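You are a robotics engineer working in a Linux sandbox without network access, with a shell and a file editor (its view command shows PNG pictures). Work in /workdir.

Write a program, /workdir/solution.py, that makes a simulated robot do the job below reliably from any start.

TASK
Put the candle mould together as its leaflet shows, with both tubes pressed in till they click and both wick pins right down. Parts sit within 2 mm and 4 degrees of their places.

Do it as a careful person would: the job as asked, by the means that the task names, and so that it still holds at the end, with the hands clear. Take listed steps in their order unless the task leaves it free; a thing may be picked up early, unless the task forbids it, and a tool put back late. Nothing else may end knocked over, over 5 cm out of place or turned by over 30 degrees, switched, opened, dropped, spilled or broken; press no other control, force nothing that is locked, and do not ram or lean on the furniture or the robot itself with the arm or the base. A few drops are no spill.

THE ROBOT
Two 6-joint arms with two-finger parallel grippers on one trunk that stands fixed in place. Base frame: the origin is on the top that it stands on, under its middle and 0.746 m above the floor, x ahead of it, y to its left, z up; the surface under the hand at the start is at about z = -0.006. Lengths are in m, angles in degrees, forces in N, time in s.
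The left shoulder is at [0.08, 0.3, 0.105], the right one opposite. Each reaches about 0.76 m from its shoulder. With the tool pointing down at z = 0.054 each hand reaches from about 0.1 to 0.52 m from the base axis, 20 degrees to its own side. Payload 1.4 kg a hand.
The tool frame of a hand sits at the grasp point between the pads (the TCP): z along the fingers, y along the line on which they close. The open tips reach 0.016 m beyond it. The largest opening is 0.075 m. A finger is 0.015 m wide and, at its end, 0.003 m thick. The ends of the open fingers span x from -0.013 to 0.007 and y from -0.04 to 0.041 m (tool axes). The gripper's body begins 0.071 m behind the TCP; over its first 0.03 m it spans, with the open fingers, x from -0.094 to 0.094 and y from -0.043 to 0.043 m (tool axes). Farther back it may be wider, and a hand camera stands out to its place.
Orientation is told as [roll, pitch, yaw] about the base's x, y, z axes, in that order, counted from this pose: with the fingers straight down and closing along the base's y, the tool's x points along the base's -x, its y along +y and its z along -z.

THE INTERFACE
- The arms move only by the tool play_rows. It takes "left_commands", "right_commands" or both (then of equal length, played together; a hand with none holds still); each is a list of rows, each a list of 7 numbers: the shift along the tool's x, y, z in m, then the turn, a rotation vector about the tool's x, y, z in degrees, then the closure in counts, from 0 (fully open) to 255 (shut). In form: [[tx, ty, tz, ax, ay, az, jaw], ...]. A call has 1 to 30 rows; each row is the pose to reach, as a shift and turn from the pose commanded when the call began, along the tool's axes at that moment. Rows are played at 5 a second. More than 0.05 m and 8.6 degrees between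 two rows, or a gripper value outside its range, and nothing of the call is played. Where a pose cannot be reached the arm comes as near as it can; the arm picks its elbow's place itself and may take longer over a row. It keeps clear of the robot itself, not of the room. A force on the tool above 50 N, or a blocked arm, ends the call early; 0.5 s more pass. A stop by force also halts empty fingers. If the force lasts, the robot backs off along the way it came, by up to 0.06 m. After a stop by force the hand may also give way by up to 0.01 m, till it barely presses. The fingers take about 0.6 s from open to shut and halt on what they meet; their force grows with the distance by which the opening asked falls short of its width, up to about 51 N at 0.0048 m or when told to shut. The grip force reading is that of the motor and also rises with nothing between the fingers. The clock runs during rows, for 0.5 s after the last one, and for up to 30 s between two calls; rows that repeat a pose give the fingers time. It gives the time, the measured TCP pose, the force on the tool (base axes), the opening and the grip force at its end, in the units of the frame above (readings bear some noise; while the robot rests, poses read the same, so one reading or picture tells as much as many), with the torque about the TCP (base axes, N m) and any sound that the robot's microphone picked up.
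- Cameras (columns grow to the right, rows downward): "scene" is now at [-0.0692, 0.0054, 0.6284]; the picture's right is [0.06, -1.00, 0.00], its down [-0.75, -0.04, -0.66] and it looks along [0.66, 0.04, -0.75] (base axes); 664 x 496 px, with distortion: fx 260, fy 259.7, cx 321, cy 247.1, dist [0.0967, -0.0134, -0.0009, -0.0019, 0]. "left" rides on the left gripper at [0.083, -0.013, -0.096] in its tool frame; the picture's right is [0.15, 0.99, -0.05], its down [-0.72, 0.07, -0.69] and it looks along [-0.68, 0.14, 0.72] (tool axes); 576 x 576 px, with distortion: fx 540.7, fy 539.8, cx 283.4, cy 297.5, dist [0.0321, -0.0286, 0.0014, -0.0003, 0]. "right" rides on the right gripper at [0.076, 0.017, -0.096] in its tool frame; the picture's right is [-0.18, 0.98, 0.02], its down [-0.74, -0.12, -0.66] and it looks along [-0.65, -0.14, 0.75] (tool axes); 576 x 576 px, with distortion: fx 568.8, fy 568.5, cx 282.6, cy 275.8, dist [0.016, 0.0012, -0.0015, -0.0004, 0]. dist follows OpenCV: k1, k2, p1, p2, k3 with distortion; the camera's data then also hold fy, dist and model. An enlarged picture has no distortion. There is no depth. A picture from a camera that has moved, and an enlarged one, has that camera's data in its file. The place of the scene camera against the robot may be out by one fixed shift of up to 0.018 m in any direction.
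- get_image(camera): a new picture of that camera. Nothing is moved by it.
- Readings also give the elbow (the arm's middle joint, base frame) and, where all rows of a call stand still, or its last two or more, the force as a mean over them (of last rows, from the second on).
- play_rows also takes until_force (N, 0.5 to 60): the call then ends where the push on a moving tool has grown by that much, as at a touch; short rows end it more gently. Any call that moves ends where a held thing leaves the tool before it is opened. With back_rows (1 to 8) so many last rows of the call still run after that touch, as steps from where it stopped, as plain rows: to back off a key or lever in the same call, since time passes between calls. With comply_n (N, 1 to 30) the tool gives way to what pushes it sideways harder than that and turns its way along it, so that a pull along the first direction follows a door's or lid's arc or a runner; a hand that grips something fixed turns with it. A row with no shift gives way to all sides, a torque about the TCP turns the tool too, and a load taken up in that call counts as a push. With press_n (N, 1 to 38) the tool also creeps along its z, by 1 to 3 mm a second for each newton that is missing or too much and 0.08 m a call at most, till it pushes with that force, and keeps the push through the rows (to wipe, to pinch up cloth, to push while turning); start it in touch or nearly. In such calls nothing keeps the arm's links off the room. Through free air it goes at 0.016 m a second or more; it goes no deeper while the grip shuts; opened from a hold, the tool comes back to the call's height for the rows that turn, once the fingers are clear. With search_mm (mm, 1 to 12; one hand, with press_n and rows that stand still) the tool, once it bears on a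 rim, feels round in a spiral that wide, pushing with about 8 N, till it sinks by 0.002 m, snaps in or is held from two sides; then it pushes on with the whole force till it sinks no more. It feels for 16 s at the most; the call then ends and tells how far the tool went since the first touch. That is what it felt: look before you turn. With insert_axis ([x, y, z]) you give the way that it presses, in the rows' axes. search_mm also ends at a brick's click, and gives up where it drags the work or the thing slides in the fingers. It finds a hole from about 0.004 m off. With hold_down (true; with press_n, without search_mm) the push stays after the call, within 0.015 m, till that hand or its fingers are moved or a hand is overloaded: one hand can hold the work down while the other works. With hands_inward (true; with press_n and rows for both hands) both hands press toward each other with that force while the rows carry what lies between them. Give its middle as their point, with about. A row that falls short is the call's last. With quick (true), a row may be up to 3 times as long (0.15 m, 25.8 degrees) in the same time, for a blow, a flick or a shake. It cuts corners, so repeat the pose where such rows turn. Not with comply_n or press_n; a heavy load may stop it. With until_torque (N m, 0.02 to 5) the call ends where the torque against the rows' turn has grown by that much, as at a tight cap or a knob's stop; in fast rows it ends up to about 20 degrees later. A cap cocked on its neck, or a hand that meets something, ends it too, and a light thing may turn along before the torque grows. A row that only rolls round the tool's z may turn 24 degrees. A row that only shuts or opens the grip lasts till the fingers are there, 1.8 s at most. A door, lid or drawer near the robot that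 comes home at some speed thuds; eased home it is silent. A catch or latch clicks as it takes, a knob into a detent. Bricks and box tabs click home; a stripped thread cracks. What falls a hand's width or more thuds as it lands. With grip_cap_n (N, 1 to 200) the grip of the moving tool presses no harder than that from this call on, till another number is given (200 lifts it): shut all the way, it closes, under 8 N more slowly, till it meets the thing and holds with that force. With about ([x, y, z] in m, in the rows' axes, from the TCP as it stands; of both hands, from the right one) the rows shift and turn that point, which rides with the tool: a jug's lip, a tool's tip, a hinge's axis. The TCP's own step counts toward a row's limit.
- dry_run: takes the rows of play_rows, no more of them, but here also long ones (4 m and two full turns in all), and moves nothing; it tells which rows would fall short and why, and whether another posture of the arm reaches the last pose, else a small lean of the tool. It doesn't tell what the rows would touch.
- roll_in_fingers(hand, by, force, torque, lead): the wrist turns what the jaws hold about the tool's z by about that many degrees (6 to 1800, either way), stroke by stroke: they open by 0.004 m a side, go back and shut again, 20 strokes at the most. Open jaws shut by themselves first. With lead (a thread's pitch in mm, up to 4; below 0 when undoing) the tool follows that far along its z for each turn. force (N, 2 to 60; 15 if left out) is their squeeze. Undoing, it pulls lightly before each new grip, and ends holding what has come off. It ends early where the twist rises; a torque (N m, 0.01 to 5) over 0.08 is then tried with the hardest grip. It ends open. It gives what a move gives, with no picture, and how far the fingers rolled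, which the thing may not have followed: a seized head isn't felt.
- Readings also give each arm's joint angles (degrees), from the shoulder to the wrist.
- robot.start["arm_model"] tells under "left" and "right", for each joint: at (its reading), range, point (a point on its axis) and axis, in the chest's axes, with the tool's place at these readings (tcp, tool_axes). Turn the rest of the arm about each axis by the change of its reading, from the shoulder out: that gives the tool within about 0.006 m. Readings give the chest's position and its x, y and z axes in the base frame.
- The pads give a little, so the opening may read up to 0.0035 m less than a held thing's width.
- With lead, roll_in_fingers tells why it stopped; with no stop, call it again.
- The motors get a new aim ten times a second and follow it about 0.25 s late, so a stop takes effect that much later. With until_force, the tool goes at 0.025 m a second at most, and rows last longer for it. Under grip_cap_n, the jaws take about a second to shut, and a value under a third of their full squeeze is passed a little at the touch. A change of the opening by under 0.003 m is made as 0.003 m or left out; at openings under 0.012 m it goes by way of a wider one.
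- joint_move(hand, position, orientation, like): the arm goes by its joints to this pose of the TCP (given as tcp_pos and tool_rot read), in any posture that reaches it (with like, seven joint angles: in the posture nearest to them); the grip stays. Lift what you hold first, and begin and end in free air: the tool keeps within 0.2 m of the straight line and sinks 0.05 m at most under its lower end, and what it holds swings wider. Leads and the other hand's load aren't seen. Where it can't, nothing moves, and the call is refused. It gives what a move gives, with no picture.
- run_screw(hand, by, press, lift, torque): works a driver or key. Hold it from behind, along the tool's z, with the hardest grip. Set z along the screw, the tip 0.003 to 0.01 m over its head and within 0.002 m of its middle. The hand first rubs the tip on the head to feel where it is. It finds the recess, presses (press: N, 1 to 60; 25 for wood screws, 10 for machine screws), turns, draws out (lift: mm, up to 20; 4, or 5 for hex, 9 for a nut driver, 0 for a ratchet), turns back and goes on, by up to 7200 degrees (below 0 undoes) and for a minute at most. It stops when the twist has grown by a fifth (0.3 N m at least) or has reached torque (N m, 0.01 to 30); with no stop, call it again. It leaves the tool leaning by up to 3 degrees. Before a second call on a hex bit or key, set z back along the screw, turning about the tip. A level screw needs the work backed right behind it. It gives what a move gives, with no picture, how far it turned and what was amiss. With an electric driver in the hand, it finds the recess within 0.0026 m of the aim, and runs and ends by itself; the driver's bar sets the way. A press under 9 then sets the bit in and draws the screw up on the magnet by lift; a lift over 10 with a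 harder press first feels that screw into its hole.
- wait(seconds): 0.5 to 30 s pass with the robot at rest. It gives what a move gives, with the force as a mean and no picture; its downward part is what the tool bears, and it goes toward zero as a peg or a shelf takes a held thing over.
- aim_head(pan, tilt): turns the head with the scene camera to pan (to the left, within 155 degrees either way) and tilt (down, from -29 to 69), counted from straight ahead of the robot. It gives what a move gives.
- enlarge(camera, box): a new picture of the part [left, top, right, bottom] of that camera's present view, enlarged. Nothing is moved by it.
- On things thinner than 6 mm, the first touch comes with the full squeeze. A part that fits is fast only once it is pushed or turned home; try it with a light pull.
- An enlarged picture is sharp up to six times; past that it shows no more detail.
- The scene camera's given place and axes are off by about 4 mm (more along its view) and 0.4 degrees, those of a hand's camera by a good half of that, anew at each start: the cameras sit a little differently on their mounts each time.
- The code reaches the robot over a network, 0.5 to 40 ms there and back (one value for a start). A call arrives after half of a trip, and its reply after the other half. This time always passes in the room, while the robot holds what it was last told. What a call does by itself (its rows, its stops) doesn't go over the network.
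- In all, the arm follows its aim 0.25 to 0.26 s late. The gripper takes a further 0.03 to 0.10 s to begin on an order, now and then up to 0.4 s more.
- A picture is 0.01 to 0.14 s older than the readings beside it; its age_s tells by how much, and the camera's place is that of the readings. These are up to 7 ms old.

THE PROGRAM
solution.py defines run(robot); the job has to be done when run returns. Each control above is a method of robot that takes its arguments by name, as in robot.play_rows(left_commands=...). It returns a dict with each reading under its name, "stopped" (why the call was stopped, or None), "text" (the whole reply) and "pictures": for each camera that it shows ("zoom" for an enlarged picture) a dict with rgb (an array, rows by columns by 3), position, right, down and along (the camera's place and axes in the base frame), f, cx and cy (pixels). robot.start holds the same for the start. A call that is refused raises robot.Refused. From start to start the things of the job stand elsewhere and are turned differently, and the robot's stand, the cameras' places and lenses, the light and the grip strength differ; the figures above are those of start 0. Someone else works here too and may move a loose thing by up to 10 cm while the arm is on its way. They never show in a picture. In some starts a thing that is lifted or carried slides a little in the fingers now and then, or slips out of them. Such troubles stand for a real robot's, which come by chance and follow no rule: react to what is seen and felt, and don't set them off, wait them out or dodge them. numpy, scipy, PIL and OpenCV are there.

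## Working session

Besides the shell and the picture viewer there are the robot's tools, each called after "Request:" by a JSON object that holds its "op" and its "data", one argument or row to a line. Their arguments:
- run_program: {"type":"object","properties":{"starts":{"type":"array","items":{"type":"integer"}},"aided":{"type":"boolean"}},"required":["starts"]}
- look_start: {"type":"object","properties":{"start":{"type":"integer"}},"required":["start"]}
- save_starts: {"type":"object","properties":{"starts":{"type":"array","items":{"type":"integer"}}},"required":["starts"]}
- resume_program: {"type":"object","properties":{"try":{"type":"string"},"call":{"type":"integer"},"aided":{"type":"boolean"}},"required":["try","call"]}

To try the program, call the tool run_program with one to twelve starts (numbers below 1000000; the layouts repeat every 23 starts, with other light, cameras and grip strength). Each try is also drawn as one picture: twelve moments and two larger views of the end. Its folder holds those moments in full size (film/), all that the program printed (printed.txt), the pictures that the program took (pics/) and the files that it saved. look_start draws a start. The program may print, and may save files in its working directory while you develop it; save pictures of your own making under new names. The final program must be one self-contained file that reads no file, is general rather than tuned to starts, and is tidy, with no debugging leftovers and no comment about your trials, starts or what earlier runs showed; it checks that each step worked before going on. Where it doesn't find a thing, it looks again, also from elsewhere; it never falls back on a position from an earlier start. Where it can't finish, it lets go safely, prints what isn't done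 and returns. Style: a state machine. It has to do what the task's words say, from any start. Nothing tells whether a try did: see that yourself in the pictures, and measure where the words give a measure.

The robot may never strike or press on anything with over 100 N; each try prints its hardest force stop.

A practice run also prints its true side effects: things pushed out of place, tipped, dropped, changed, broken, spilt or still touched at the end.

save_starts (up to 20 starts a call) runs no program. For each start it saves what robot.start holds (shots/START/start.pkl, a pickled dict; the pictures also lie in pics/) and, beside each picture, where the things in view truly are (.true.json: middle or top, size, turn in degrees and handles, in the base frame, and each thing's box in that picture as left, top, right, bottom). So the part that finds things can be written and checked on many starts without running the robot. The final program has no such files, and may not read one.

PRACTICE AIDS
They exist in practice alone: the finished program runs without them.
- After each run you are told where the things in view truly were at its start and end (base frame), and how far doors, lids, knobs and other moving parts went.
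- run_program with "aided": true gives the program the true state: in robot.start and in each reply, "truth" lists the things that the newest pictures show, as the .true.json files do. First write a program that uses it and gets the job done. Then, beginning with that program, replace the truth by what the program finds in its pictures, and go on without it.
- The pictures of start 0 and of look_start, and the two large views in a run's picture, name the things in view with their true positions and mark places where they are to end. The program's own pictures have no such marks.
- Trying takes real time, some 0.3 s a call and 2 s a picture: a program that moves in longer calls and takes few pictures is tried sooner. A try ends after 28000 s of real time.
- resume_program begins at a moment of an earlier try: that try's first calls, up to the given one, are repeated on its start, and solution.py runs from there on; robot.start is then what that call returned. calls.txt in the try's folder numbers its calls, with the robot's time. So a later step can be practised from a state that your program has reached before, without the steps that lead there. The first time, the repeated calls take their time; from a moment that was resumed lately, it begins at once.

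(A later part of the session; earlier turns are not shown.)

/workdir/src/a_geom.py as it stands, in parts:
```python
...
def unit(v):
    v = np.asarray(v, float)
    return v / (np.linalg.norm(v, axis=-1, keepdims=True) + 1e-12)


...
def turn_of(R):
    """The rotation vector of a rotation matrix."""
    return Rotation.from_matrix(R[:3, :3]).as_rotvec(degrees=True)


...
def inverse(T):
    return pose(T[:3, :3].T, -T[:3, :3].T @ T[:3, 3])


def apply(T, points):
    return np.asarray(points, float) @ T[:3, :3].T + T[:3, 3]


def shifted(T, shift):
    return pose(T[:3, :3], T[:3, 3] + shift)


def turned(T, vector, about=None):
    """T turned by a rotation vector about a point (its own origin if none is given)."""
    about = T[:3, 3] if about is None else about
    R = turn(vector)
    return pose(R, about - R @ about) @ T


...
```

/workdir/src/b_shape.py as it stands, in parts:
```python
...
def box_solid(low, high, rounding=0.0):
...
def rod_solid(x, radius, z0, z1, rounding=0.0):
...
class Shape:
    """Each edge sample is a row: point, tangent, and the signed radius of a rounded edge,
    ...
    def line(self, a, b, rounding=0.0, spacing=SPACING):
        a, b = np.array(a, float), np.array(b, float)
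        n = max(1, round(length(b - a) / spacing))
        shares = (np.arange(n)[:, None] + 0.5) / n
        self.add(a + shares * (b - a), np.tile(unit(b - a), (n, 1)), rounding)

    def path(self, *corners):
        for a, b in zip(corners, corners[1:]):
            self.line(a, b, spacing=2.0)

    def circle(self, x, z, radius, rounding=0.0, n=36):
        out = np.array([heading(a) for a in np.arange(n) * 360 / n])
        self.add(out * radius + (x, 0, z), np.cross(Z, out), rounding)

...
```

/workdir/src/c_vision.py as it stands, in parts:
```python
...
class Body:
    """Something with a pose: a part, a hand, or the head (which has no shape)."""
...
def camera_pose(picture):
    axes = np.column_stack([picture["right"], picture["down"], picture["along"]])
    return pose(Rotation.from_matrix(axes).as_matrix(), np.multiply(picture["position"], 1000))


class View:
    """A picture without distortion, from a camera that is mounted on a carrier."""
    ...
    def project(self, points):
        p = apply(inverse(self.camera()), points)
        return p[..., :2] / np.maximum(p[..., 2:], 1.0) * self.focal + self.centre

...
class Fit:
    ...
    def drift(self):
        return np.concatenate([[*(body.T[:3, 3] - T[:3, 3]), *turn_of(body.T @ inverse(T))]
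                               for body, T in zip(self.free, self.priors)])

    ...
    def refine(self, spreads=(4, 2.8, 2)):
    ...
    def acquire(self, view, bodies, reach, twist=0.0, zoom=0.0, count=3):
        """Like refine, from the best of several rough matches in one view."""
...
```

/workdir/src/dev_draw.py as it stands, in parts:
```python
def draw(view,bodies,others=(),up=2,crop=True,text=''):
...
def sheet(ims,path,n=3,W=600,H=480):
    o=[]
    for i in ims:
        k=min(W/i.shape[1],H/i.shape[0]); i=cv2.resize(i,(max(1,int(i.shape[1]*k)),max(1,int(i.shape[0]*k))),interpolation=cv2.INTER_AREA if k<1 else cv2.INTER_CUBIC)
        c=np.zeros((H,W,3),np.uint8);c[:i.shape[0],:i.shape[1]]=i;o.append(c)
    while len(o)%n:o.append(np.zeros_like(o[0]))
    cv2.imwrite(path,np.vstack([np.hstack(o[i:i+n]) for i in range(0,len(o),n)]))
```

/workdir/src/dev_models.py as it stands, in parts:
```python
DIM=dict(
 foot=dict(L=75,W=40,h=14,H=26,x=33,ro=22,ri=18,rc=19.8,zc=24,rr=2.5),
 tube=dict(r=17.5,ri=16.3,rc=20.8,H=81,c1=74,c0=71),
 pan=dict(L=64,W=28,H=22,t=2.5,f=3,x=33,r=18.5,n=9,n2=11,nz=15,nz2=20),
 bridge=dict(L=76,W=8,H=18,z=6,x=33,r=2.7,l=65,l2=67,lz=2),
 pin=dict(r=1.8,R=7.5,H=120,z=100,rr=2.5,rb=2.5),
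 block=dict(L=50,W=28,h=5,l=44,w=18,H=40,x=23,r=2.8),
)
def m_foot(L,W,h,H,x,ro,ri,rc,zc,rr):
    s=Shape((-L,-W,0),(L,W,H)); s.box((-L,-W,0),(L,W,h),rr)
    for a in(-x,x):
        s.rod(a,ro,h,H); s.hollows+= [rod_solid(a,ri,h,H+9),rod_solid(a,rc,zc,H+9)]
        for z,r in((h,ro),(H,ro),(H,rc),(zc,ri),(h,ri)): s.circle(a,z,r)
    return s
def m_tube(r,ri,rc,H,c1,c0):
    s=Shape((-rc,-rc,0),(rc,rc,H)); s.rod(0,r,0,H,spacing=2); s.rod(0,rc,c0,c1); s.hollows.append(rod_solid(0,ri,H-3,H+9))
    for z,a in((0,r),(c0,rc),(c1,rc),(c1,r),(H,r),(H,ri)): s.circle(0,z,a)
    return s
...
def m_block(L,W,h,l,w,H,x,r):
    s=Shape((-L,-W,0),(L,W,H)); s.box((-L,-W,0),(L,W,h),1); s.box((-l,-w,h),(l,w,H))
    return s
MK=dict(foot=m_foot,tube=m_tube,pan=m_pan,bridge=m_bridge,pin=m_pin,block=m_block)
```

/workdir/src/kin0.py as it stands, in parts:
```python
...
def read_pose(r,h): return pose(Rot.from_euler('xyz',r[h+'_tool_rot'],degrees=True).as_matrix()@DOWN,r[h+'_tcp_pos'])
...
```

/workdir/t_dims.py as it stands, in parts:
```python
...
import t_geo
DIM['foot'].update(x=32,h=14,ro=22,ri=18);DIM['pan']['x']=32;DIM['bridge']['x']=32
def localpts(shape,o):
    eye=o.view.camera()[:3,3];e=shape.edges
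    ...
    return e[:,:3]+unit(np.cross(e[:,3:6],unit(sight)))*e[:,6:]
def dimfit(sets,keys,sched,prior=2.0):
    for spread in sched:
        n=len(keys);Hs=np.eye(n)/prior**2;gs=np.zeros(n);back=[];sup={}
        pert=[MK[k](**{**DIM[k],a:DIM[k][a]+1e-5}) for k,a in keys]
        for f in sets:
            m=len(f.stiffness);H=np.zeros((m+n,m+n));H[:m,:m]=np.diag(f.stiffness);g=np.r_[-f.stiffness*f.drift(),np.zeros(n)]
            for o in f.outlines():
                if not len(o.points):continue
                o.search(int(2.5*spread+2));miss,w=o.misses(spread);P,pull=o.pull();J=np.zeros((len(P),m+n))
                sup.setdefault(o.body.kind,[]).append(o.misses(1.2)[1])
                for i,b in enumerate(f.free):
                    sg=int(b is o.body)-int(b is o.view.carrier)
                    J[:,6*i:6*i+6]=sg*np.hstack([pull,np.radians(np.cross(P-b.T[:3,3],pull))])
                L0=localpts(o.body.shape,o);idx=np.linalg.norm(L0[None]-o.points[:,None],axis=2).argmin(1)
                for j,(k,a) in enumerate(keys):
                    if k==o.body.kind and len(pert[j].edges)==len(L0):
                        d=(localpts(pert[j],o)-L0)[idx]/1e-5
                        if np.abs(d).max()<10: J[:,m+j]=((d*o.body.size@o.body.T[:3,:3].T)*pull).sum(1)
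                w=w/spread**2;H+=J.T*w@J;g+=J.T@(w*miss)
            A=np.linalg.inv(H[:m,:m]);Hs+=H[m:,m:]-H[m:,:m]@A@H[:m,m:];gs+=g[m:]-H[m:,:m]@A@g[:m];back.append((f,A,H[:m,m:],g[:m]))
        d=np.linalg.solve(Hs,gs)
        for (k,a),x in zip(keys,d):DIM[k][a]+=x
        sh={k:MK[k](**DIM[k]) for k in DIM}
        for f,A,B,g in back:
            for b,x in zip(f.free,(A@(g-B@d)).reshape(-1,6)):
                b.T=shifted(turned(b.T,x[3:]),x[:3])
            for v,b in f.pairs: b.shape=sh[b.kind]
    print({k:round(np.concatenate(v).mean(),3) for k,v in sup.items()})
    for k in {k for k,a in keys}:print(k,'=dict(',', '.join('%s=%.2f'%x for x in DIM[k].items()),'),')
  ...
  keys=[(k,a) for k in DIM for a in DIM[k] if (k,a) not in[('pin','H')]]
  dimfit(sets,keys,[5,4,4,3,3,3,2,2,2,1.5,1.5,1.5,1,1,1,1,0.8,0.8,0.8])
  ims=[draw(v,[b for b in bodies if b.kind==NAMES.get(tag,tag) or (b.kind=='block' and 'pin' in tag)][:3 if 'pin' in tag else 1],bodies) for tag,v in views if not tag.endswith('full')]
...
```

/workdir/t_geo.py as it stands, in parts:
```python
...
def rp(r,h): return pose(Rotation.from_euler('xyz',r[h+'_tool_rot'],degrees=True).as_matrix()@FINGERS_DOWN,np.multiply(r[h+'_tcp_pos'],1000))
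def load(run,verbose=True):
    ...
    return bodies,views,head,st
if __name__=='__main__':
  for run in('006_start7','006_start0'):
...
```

View /workdir/v/a.jpg

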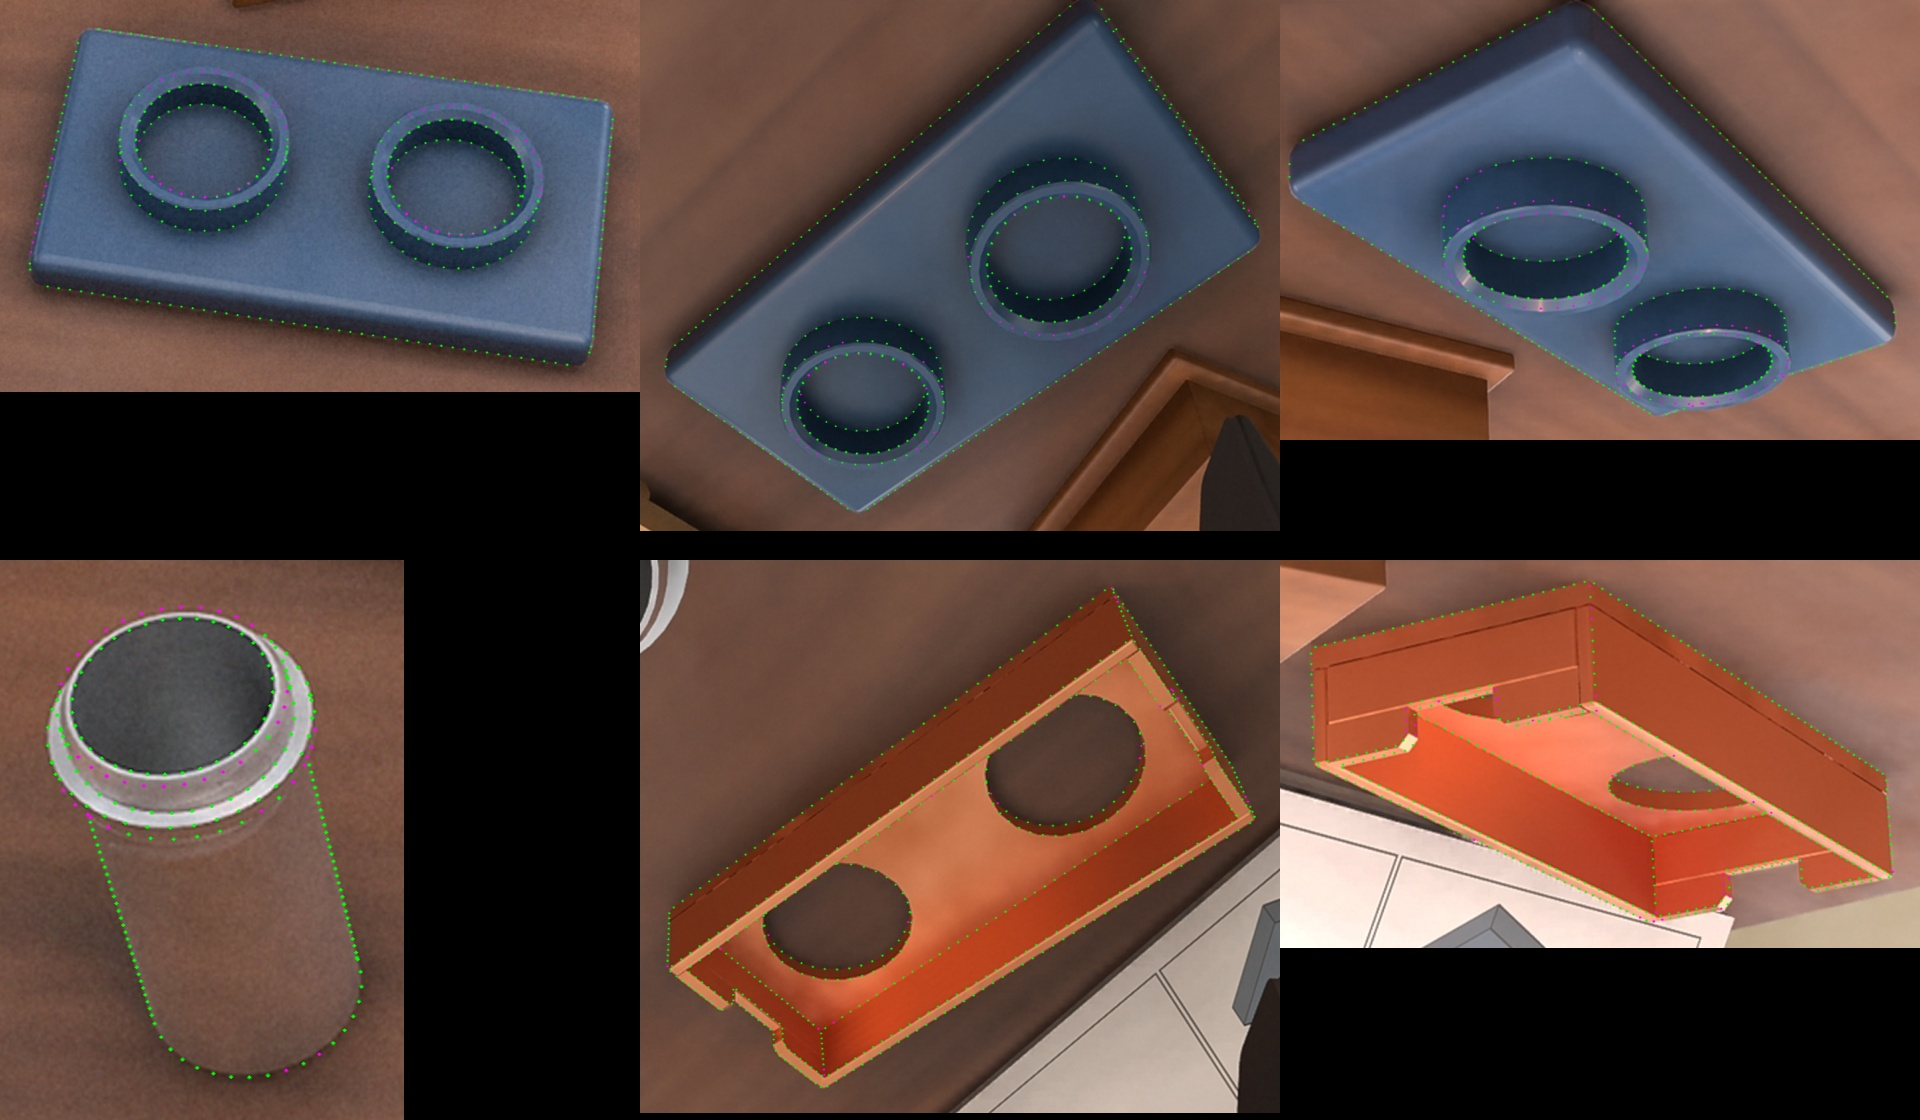

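```bash
cd /workdir; python3 - <<'E'
import re
s=open('src/dev_models.py').read()
s=s[s.index('def m_foot'):]
s='''DIM=dict(
 foot=dict(L=75,W=40,h=14,H=24,x=34,ro=22.5,ri=18.3,rc=20.5,zc=25.8,rr=3.7,zi=23.7),
 tube=dict(r=18,ri=15.8,rc=21,H=81,c1=74,c0=71,rt=16.7),
 pan=dict(L=64,W=28,H=21.8,t=3,f=4,x=34,r=18.4,n=8.5,n2=10.3,nz=14.5,nz2=20),
 bridge=dict(L=76,W=8,H=18,z=6,x=34,r=2.45,l=64.6,l2=66.6,lz=2.3),
 pin=dict(r=1.8,R=7.3,H=120,z=100,rr=2.4),
 block=dict(L=50,W=28,h=6,l=45,w=20,H=40),
)
'''+s
s=s.replace('zc,rr):','zc,rr,zi):').replace(',rod_solid(a,rc,zc,H+9)]',']; s.solids.append(rod_solid(a,rc+0.7,H,zc)); s.hollows.append(rod_solid(a,rc-0.9,H+0.5,H+9))').replace('(H,rc),(zc,ri)','(zc,rc),(zi,ri)')
s=s.replace('c1,c0):','c1,c0,rt):').replace('s.rod(0,r,0,H,spacing=2)','s.rod(0,r,0,c1+3,spacing=2); s.solids.append(rod_solid(0,rt,0,H))').replace('(H,r),(H,ri)','(H,rt),(H,ri)')
s=s.replace('rr,rb)','rr)').replace('H,x,r):\n    s=Shape((-L,-W,0),(L,W,H)); s.box((-L,-W,0),(L,W,h),1)','H):\n    s=Shape((-L,-W,0),(L,W,H)); s.box((-L,-W,0),(L,W,h),1)')
open('src/dev_models.py','w').write(s)
s=open('t_dims.py').read()
s=s.replace("DIM['foot'].update(x=32,h=14,ro=22,ri=18);DIM['pan']['x']=32;DIM['bridge']['x']=32\n","").replace('[5,4,4,3,3,3,2,2,2,1.5,1.5,1.5,1,1,1,1,0.8,0.8,0.8]','[2,1.5,1.5,1,1,1,1,0.8,0.8,0.8,0.7,0.7]')
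s=s.replace("  dimfit(sets,keys","  [f.refine() for f in sets]\n  dimfit(sets,keys")
open('t_dims.py','w').write(s)
E
python3 t_dims.py
cat > t_err.py <<'E'
import pickle
exec(open('src/a_geom.py').read())
np.set_printoptions(precision=2,suppress=True,linewidth=150)
JO=[0,1,3,4,5,6]
for st,obs in pickle.load(open('handerr.pkl','rb')):
  for side in('left','right'):
    m=st['arm_model'][side];c=np.multiply(st['chest position'],1000)
    q0=np.array(m['at'])[JO];pt=np.array(m['point'])[JO]*1000+c;ax=unit(np.array(m['axis'])[JO])
    A=[];b=[]
    for s,q,Tr,Tt in obs:
        if s!=side:continue
        T=np.eye(4);cols=[]
        for a,p,d in zip(ax,pt,q-q0):
            aa=T[:3,:3]@a;pp=apply(T,p);cols.append(np.r_[np.radians(np.cross(aa,Tr[:3,3]-pp)),aa]);T=T@turned(np.eye(4),a*d,p)
        cols+=[np.r_[e,0,0,0] for e in np.eye(3)]+[np.r_[e,0,0,0] for e in Tr[:3,:3].T]+[np.r_[0,0,0,e] for e in Tr[:3,:3].T]
        A.append(np.array(cols).T);b.append(np.r_[Tt[:3,3]-Tr[:3,3],turn_of(Tt@inverse(Tr))])
    n=len(A);A=np.vstack(A);b=np.concatenate(b);w=np.tile([1,1,1,1/.25,1/.25,1/.25],n)**2
    pr=np.r_[[2]*6,[3]*3,[2.5]*3,[0.3]*3]
    x=np.linalg.solve(A.T*w@A+np.diag(pr**-2.),A.T@(w*b))
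    print(side,x);print((b-A@x).reshape(-1,6))
E
python3 t_err.py
python3 - <<'E'
import pickle,cv2,numpy as np
exec(open('/workdir/src/a_geom.py').read())
ims=[]
for s,h in((0,'left'),(0,'right'),(8,'left')):
    st=pickle.load(open(f'/workdir/shots/{s}/start.pkl','rb'));im=st['pictures'][h]['rgb'][...,::-1]
    ims.append((255*(im/255.)**0.55).astype(np.uint8))
a=np.hstack(ims)
b=[]
for f,box in(('033_right',(250,170,420,340)),('036_right',(250,180,420,350)),('034_zoom',(230,150,500,420))):
    im=cv2.imread(f'/workdir/runs/005_start9/pics/{f}.png')[box[1]:box[3],box[0]:box[2]]
    b.append(cv2.resize((255*(im/255.)**0.55).astype(np.uint8),(576,576),interpolation=cv2.INTER_CUBIC))
cv2.imwrite('/workdir/v/a.jpg',np.vstack([a,np.hstack(b)]))
E
```

```text
{'foot': np.float64(0.85), 'pan': np.float64(0.732), 'tube': np.float64(0.626), 'block': np.float64(0.781), 'bridge': np.float64(0.828), 'pin': np.float64(0.675)}
foot =dict( L=74.81, W=39.79, h=14.20, H=25.44, x=33.99, ro=22.77, ri=18.10, rc=20.18, zc=26.11, rr=4.13, zi=24.02 ),
pin =dict( r=1.81, R=7.23, H=120.00, z=99.81, rr=2.26 ),
block =dict( L=49.77, W=27.76, h=6.29, l=44.84, w=19.88, H=39.79 ),
tube =dict( r=18.02, ri=15.71, rc=20.82, H=80.97, c1=74.00, c0=71.05, rt=16.94 ),
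pan =dict( L=63.98, W=27.98, H=21.64, t=3.05, f=4.06, x=33.99, r=18.36, n=8.47, n2=10.44, nz=14.52, nz2=19.86 ),
bridge =dict( L=75.82, W=8.05, H=17.84, z=6.05, x=33.92, r=2.44, l=64.33, l2=66.24, lz=3.68 ),
[('foot', array([299.6 ,  72.89,  -6.05])), ('pan', array([413.03, 262.92,  -5.93])), ('bridge', array([363.77, -42.37,  -6.03])), ('tube', array([295.3 , 277.56,  -5.94])), ('tube', array([196.37, 168.78,  -5.95])), ('pin', array([387.47, 102.34,  -0.65])), ('pin', array([409.69,  60.4 ,  -0.63])), ('block', array([398.7 ,  81.23,  -6.14]))]
left [-0.77  0.1   0.94  1.84 -2.36  3.21  8.73  3.89 -0.67 -3.49  0.47 -0.33 -0.2  -0.24 -0.08]
[[ 0.76 -0.37  1.06 -0.39 -0.06  0.22]
 [ 0.47 -0.59  0.29 -0.17  0.03 -0.02]
 [ 0.33  0.11 -0.28  0.1  -0.15  0.23]
 [-0.25 -0.08  0.23  0.09 -0.02 -0.15]
 [ 0.8   0.21 -0.28  0.13 -0.05  0.12]
 [-0.54  0.45 -0.59 -0.01  0.01 -0.04]
 [-0.05  0.2   0.41  0.01 -0.07 -0.1 ]
 [ 0.06  0.84  0.25  0.   -0.11  0.13]
 [-0.22  0.66 -1.32  0.14  0.03  0.01]
 [-0.39 -0.99  0.14  0.17  0.12 -0.35]]
right [-0.24  0.37  0.85  1.89  1.3  -0.77  5.03  0.82  0.06 -0.48 -2.18  2.76 -0.24  0.04  0.01]
[[ 0.74  0.07 -0.36  0.29 -0.06  0.11]
 [-0.21  0.59  0.27 -0.07 -0.05  0.22]
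 [-0.04 -0.04  0.26 -0.06 -0.07 -0.22]
 [ 1.08 -0.62  0.29 -0.11  0.21 -0.11]
 [-1.06  0.48  0.32 -0.11 -0.13  0.12]
 [ 0.04 -0.39 -0.77 -0.06  0.09 -0.1 ]]
left [ 0.6  -0.14  0.18 -1.61  1.57 -0.38 -7.31 -1.63 -1.12 -1.64  0.59 -1.35 -0.03 -0.27  0.  ]
[[ 0.25  0.49  0.82 -0.56 -0.03  0.19]
 [-0.23 -0.62  0.94 -0.63 -0.53 -0.13]
 [ 0.5   0.44 -0.58  0.17 -0.04  0.26]
 [-0.4  -0.22  0.03  0.19 -0.02 -0.08]
 [ 0.57  0.34 -0.62  0.18 -0.03  0.19]
 [-0.49 -0.3  -0.38  0.17  0.01  0.04]
 [-0.35 -0.32  0.63  0.19 -0.2  -0.12]
 [ 0.47 -0.07 -0.04  0.12 -0.2  -0.07]
 [-0.31  0.25 -1.47  0.28  0.04  0.03]
 [-0.82 -0.18  0.55  0.17  0.01 -0.25]]
right [  0.62   0.04   0.08  -3.71  -0.7    0.54 -11.36  -3.03  -1.75   0.19  -1.38  -1.81   0.45  -0.29   0.03]
[[-1.33 -1.01  1.01  0.26 -0.04  0.03]
 [ 0.19  0.04  1.    0.07 -0.33 -0.14]
 [ 0.82 -0.48 -1.08  0.02  0.01 -0.22]
 [-0.21  0.73  0.39 -0.06  0.02  0.11]
 [-0.2   0.21  0.04  0.11 -0.05  0.1 ]
 [-0.53  0.17 -1.56 -0.3   0.09 -0.04]]
```

View /workdir/v/a.jpg

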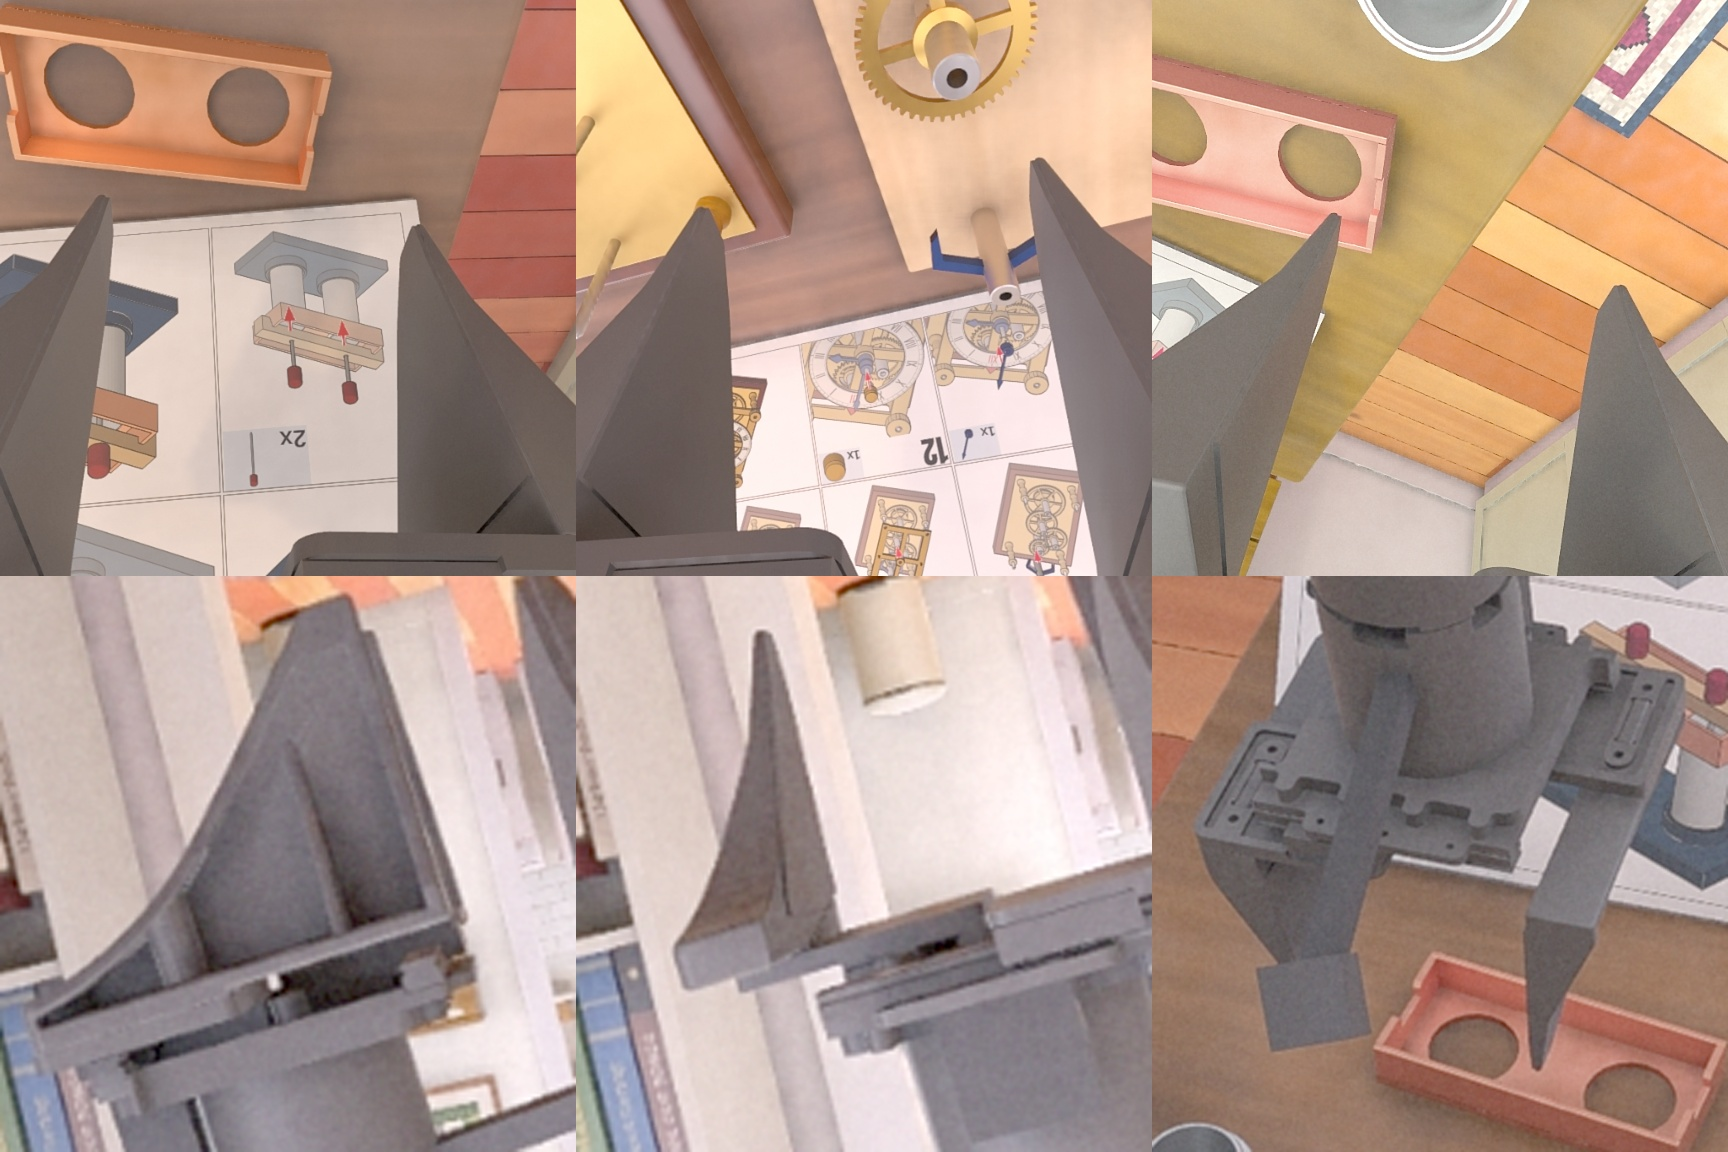

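```bash
cd /workdir
cat src/kin0.py - > solution.py <<'E'
def run(robot):
    st=robot.start
    data=[]; last=[st]
    def keep(tag,cam,p): data.append((tag,cam,p,{k:v for k,v in last[0].items() if k not in('pictures','truth')}))
    def proj(p,P):
        d=np.array(P)-p['position'];z=d@p['along'];x=d@p['right']/z;y=d@p['down']/z
        r2=x*x+y*y;k=1+p['dist'][0]*r2+p['dist'][1]*r2*r2
        return np.array([p['cx']+p['f']*x*k,p['cy']+p['f']*y*k]),z
    def zoom(cam,full,P,half,tag):
        u,z=proj(full,P);w=min(280,half*full['f']/z);H,W=full['rgb'].shape[:2];h=w*H/W
        u=np.clip(u,[w,h],[W-w,H-h])
        r=robot.enlarge(camera=cam,box=[int(u[0]-w),int(u[1]-h),int(u[0]+w),int(u[1]+h)])
        keep(tag,cam,r['pictures']['zoom'])
    sc=st['pictures']['scene']
    robot.joint_move(hand='right',position=[0.2,-0.1,0.24],orientation=[0,-58,68]);robot.wait(seconds=1)
    full=robot.get_image(camera='right')['pictures']['right']
    for o in ([0,0,-22],[0,0,68],[0,0,-112],[0,0,25],[0,-50,-60],[0,-70,-80]):
        robot.joint_move(hand='left',position=[0.3,0.17,0.15 if o[1]==0 else 0.3],orientation=o);last[0]=robot.wait(seconds=0.5)
        T=read_pose(last[0],'left');P=(T@[-0.02,0,-0.05,1])[:3]
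        if o[1]==0: zoom('right',full,P,0.125,'grip')
        zoom('scene',sc,P,0.16,'grip')
    pickle.dump((st,data),open('grip.pkl','wb'))
E
```

```text
(no output)
```

Request:
{"op": "run_program", "data": {
  "starts": [0],
  "aided": true
}}

```text
start 0: the program ran to its end; ended at 17 s after 25 calls; force stops 0; side effects: none; picture: runs/007_start0/film.png
truly, at the start (base frame, m): candle mould foot middle [0.3, 0.073, 0.007], turned -85.0 degrees; copper pouring pan middle [0.413, 0.263, 0.005], turned -92.0 degrees; wooden wick bridge middle [0.364, -0.043, 0.003], turned 6.0 degrees; wick pin middle [0.387, 0.099, 0.056], turned -62.0 degrees; wick pin middle [0.409, 0.062, 0.056], turned -62.0 degrees; tin mould tube middle [0.295, 0.278, 0.032], turned -72.0 degrees; tin mould tube middle [0.196, 0.169, 0.032], turned -89.0 degrees; small wheel middle [0.397, -0.266, 0.034], turned -83.0 degrees; blue steel anchor middle [0.488, -0.253, 0.031], turned -83.0 degrees; peg board middle [0.378, -0.217, 0.01], turned -83.0 degrees; minute wheel middle [0.385, -0.166, 0.034], turned -83.0 degrees; great wheel middle [0.287, -0.228, 0.034], turned -83.0 degrees; clock back plate middle [0.384, -0.431, 0.058], turned -83.0 degrees; escape wheel middle [0.477, -0.157, 0.034], turned -83.0 degrees; candle mould leaflet middle [0.575, 0.206, 0.117], turned -79.0 degrees; wick pin block middle [0.399, 0.081, 0.013], turned 28.0 degrees
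truly, at the end (base frame, m): candle mould foot middle [0.3, 0.073, 0.007], turned -85.0 degrees; copper pouring pan middle [0.413, 0.263, 0.005], turned -92.0 degrees; wooden wick bridge middle [0.364, -0.043, 0.003], turned 6.0 degrees; wick pin middle [0.387, 0.099, 0.056], turned -62.0 degrees; wick pin middle [0.409, 0.062, 0.056], turned -62.0 degrees; tin mould tube middle [0.295, 0.278, 0.032], turned -72.0 degrees; tin mould tube middle [0.196, 0.169, 0.032], turned -89.0 degrees; great wheel middle [0.287, -0.228, 0.034], turned -83.0 degrees; minute wheel middle [0.385, -0.166, 0.034], turned -83.0 degrees; wick pin block middle [0.399, 0.081, 0.013], turned 28.0 degrees; peg board middle [0.378, -0.217, 0.01], turned -83.0 degrees; candle mould leaflet middle [0.575, 0.206, 0.117], turned -79.0 degrees; escape wheel middle [0.477, -0.157, 0.034], turned -83.0 degrees
```

```bash
cd /workdir; cat > t_hand0.py <<'E'
from t_geo import *
st,data=pickle.load(open('runs/007_start0/grip.pkl','rb'))
ims=[]
for i,plane in((0,'xz'),(2,'yz'),(4,'yz')):
    tag,c,p,r=data[i];T=rp(r,'left');v=View(p,Body('c',camera_pose(p)),np.eye(4))
    k=2.6
    a,z=np.meshgrid(np.arange(-125,115,1/k),np.arange(-170,50,1/k))
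    P=np.dstack([a,0*a,z]) if plane=='xz' else np.dstack([0*a,a,z])
    im=cv2.remap(v.rgb[...,::-1].copy(),v.project(apply(T,P)).astype(np.float32),None,cv2.INTER_CUBIC)
    im=(255*(im/255.)**0.6).astype(np.uint8)
    for x in range(-120,120,20):
        cv2.putText(im,str(x),(int((x+125)*k)-10,12),0,0.4,(0,255,0))
        for zz in range(-160,50,20):
            cv2.circle(im,(int((x+125)*k),int((zz+170)*k)),1,(0,255,0),-1);cv2.putText(im,str(zz),(0,int((zz+170)*k)),0,0.4,(0,255,0))
    ims.append(im)
for i in(6,8,9): ims.append((255*(data[i][2]['rgb'][...,::-1]/255.)**0.6).astype(np.uint8))
sheet(ims,'v/a.jpg',3,624,572)
E
python3 t_hand0.py
```

```text
(no output)
```

View /workdir/v/a.jpg

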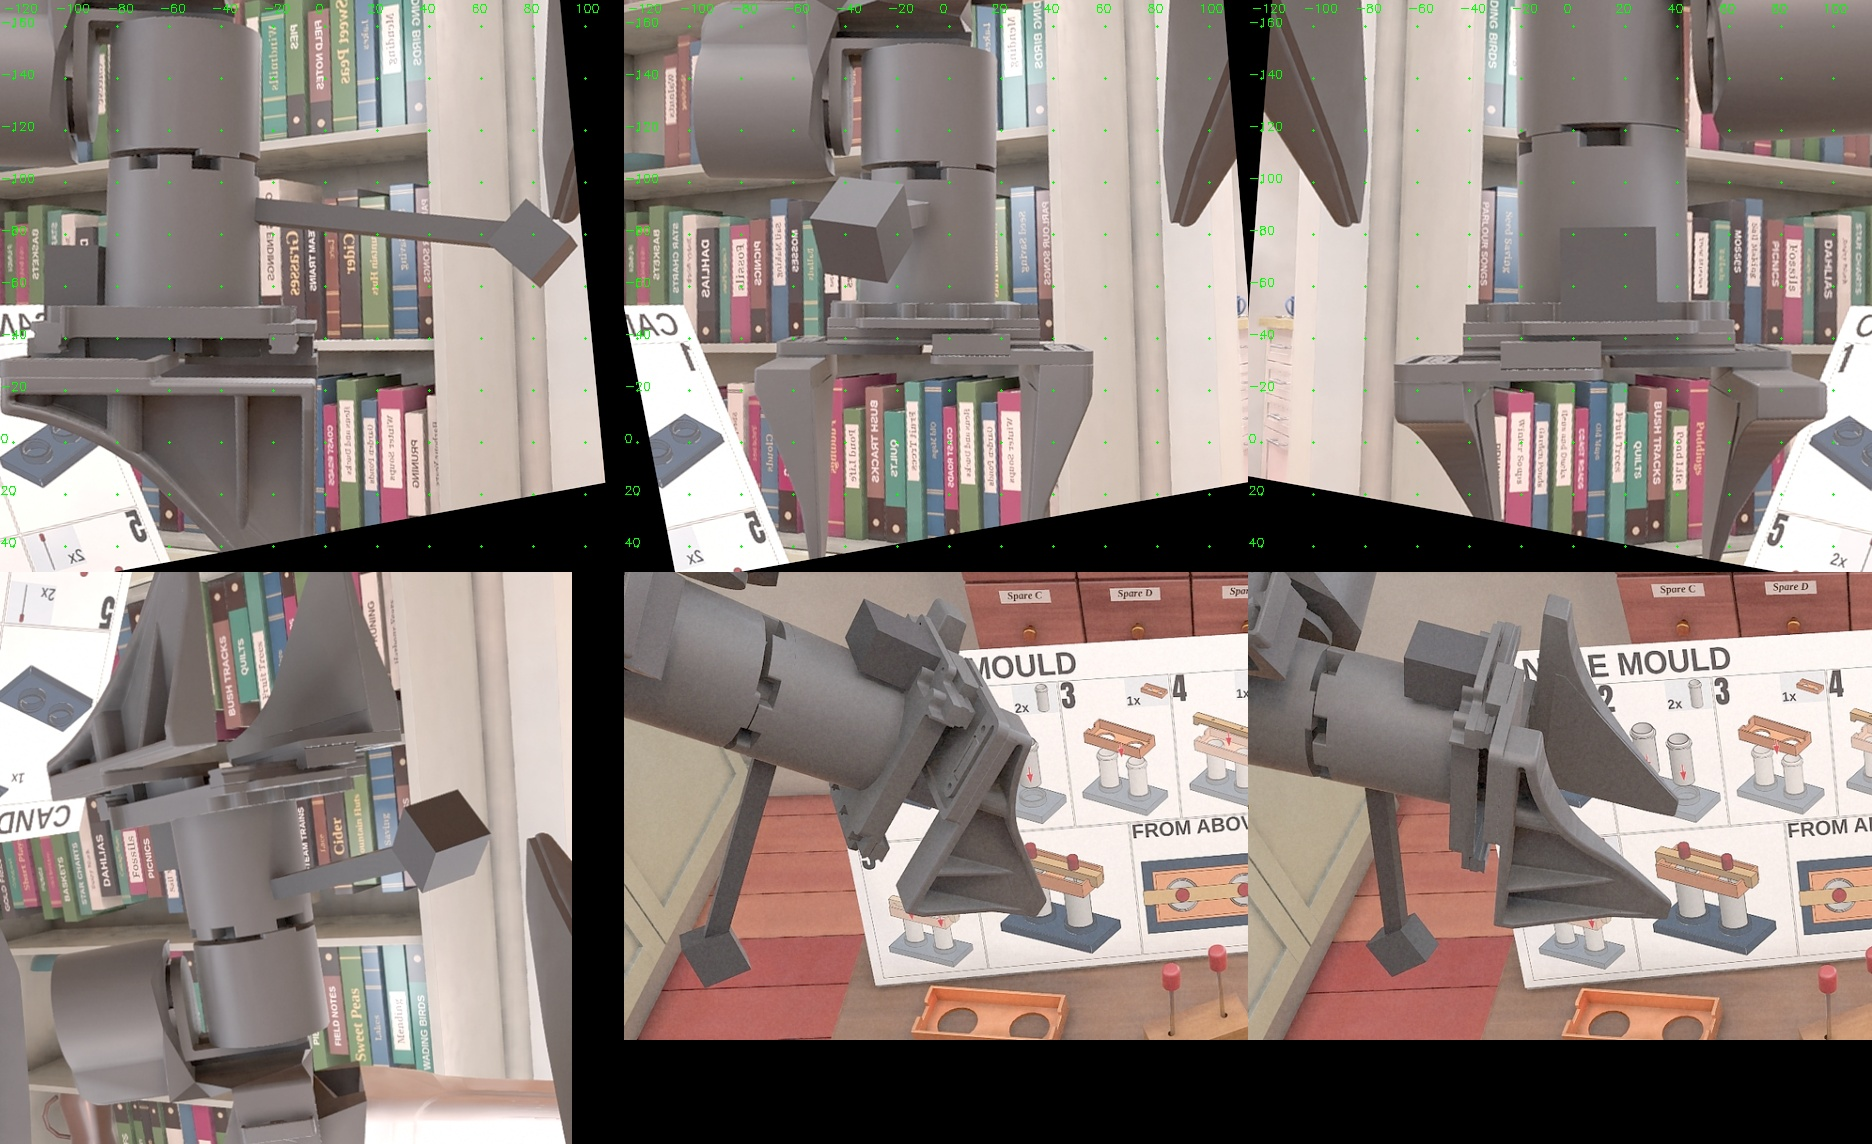

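```bash
cd /workdir; cat > t_hand1.py <<'E'
from t_geo import *
st,data=pickle.load(open('runs/007_start0/grip.pkl','rb'))
JO=[0,1,3,4,5,6]
m=st['arm_model']['left'];c=np.multiply(st['chest position'],1000)
q0=np.array(m['at'])[JO];pt=np.array(m['point'])[JO]*1000+c;ax=unit(np.array(m['axis'])[JO])
def chain(q):
    T=np.eye(4)
    for a,p,d in zip(ax,pt,q-q0):T=T@turned(np.eye(4),a*d,p)
    return T
x=np.array([ 0.6,-0.14,0.18,-1.61,1.57,-0.38,-7.31,-1.63,-1.12])
def true(r):
    q=np.array(r['left_joint angles'])[JO];return shifted(chain(q+x[:6])@inverse(chain(q))@rp(r,'left'),x[6:])
def sview(p): return View(p,Body('c',shifted(turned(camera_pose(p),[-0.34,-0.01,0.06]),[1.38,3.94,-7.3])),np.eye(4))
if __name__=='__main__':
  ims=[]
  for i,y in((9,37.5),(8,-39),(3,37.5)):
    tag,c,p,r=data[i];T=true(r);v=sview(p)
    k=4.5
    a,z=np.meshgrid(np.arange(-110,30,1/k)+40*(i==3),np.arange(-90,30,1/k))
    P=np.dstack([a,0*a+y,z]) if i!=3 else np.dstack([0*a+5,a,z])
    im=cv2.remap(v.rgb[...,::-1].copy(),v.project(apply(T,P)).astype(np.float32),None,cv2.INTER_CUBIC)
    im=(255*(im/255.)**0.6).astype(np.uint8)
    for xx in range(-100,30,10):
        cv2.putText(im,str(xx),(int((xx+110)*k)-10,12),0,0.4,(0,255,0))
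        for zz in range(-80,30,10):
            cv2.circle(im,(int((xx+110)*k),int((zz+90)*k)),1,(0,255,0),-1);cv2.putText(im,str(zz),(0,int((zz+90)*k)+4),0,0.4,(0,255,0))
    ims.append(im)
  sheet(ims[:2],'v/a.jpg',2,630,540)
E
python3 t_hand1.py
```

```text
(no output)
```

View /workdir/v/a.jpg

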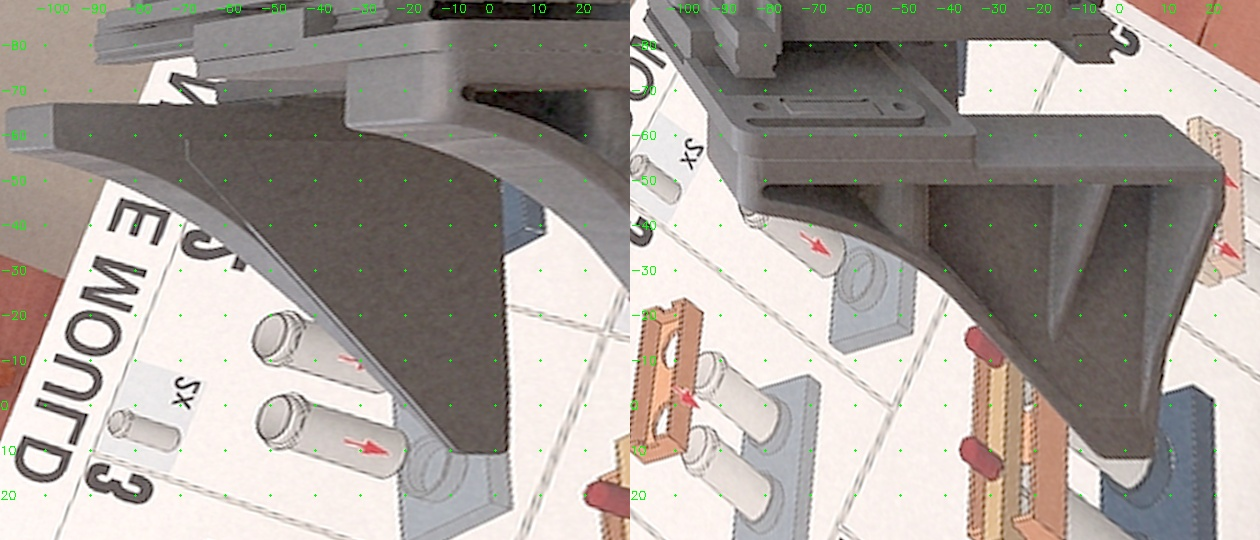

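```bash
cd /workdir; cat > t_hand2.py <<'E'
from t_dims import *
DIM['finger']=dict(xn=3.5,xf=-7,zt=12,xb=-50,y0=37.45,y1=37.45,t0=2.5,t1=5,t2=8,t3=12,t4=18,t5=25)
def m_finger(xn,xf,zt,xb,y0,y1,t0,t1,t2,t3,t4,t5):
    s=Shape((-95,-70,-60),(5,70,zt)); s.solids.append(box_solid((-95,-70,-60),(-94,-69,-59)))
    for g in(-1,1):
        s.line((xf,g*y0,zt),(xb,g*y1,-35),spacing=1.5)
        s.line((xn,g*y0,zt),(xf,g*y0,zt),spacing=1)
        s.line((xn,g*y0,zt),(xn,g*(y0+t0),zt),spacing=0.5)
        s.path(*[(xn,g*(37.45+t),z) for t,z in((t0+y0-37.45,zt),(t1,0),(t2,-15),(t3,-30),(t4,-45),(t5,-55))])
    return s
MK['finger']=m_finger
sets=[]
for s in range(40):
    st=pickle.load(open(f'shots/{s}/start.pkl','rb'))
    for h in('left','right'):
        p=st['pictures'][h];cam=Body('cam',inverse(rp(st,h))@camera_pose(p));v=View(p,cam,np.eye(4));b=Body('finger',np.eye(4),m_finger(**DIM['finger']))
        v.tone=None
        f=Fit([(v,b)],{cam:(2.5,0.25)});f.acquire(v,[b],30,0,0.04);sets.append(f)
dimfit(sets,[('finger',a) for a in DIM['finger'] if a not in('y0','y1','xn')],[8,6,6,4,4,4,3,3,3,2,2,2,1.5,1.5,1,1,1,1,1,1])
D=np.array([f.drift() for f in sets]);print(D.mean(0),D.std(0),np.abs(D).max(0));print(np.sort([f.refine() for f in sets])[:10])
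sheet([draw(f.pairs[0][0],[f.pairs[0][1]]) for f in sets[:2]+sets[16:17]],'v/a.jpg',3,620,460)
E
python3 t_hand2.py
```

```text
{'finger': np.float64(0.836)}
finger =dict( xn=3.50, xf=-8.97, zt=12.29, xb=-44.23, y0=37.45, y1=37.45, t0=2.67, t1=4.85, t2=7.62, t3=13.95, t4=20.23, t5=23.83 ),
[-2.16  0.2  -2.53 -0.11  0.01 -0.02] [2.13 1.6  2.08 0.14 0.12 0.13] [6.26 3.67 6.48 0.38 0.37 0.32]
[0.73 0.74 0.75 0.75 0.75 0.75 0.75 0.75 0.75 0.76]
```

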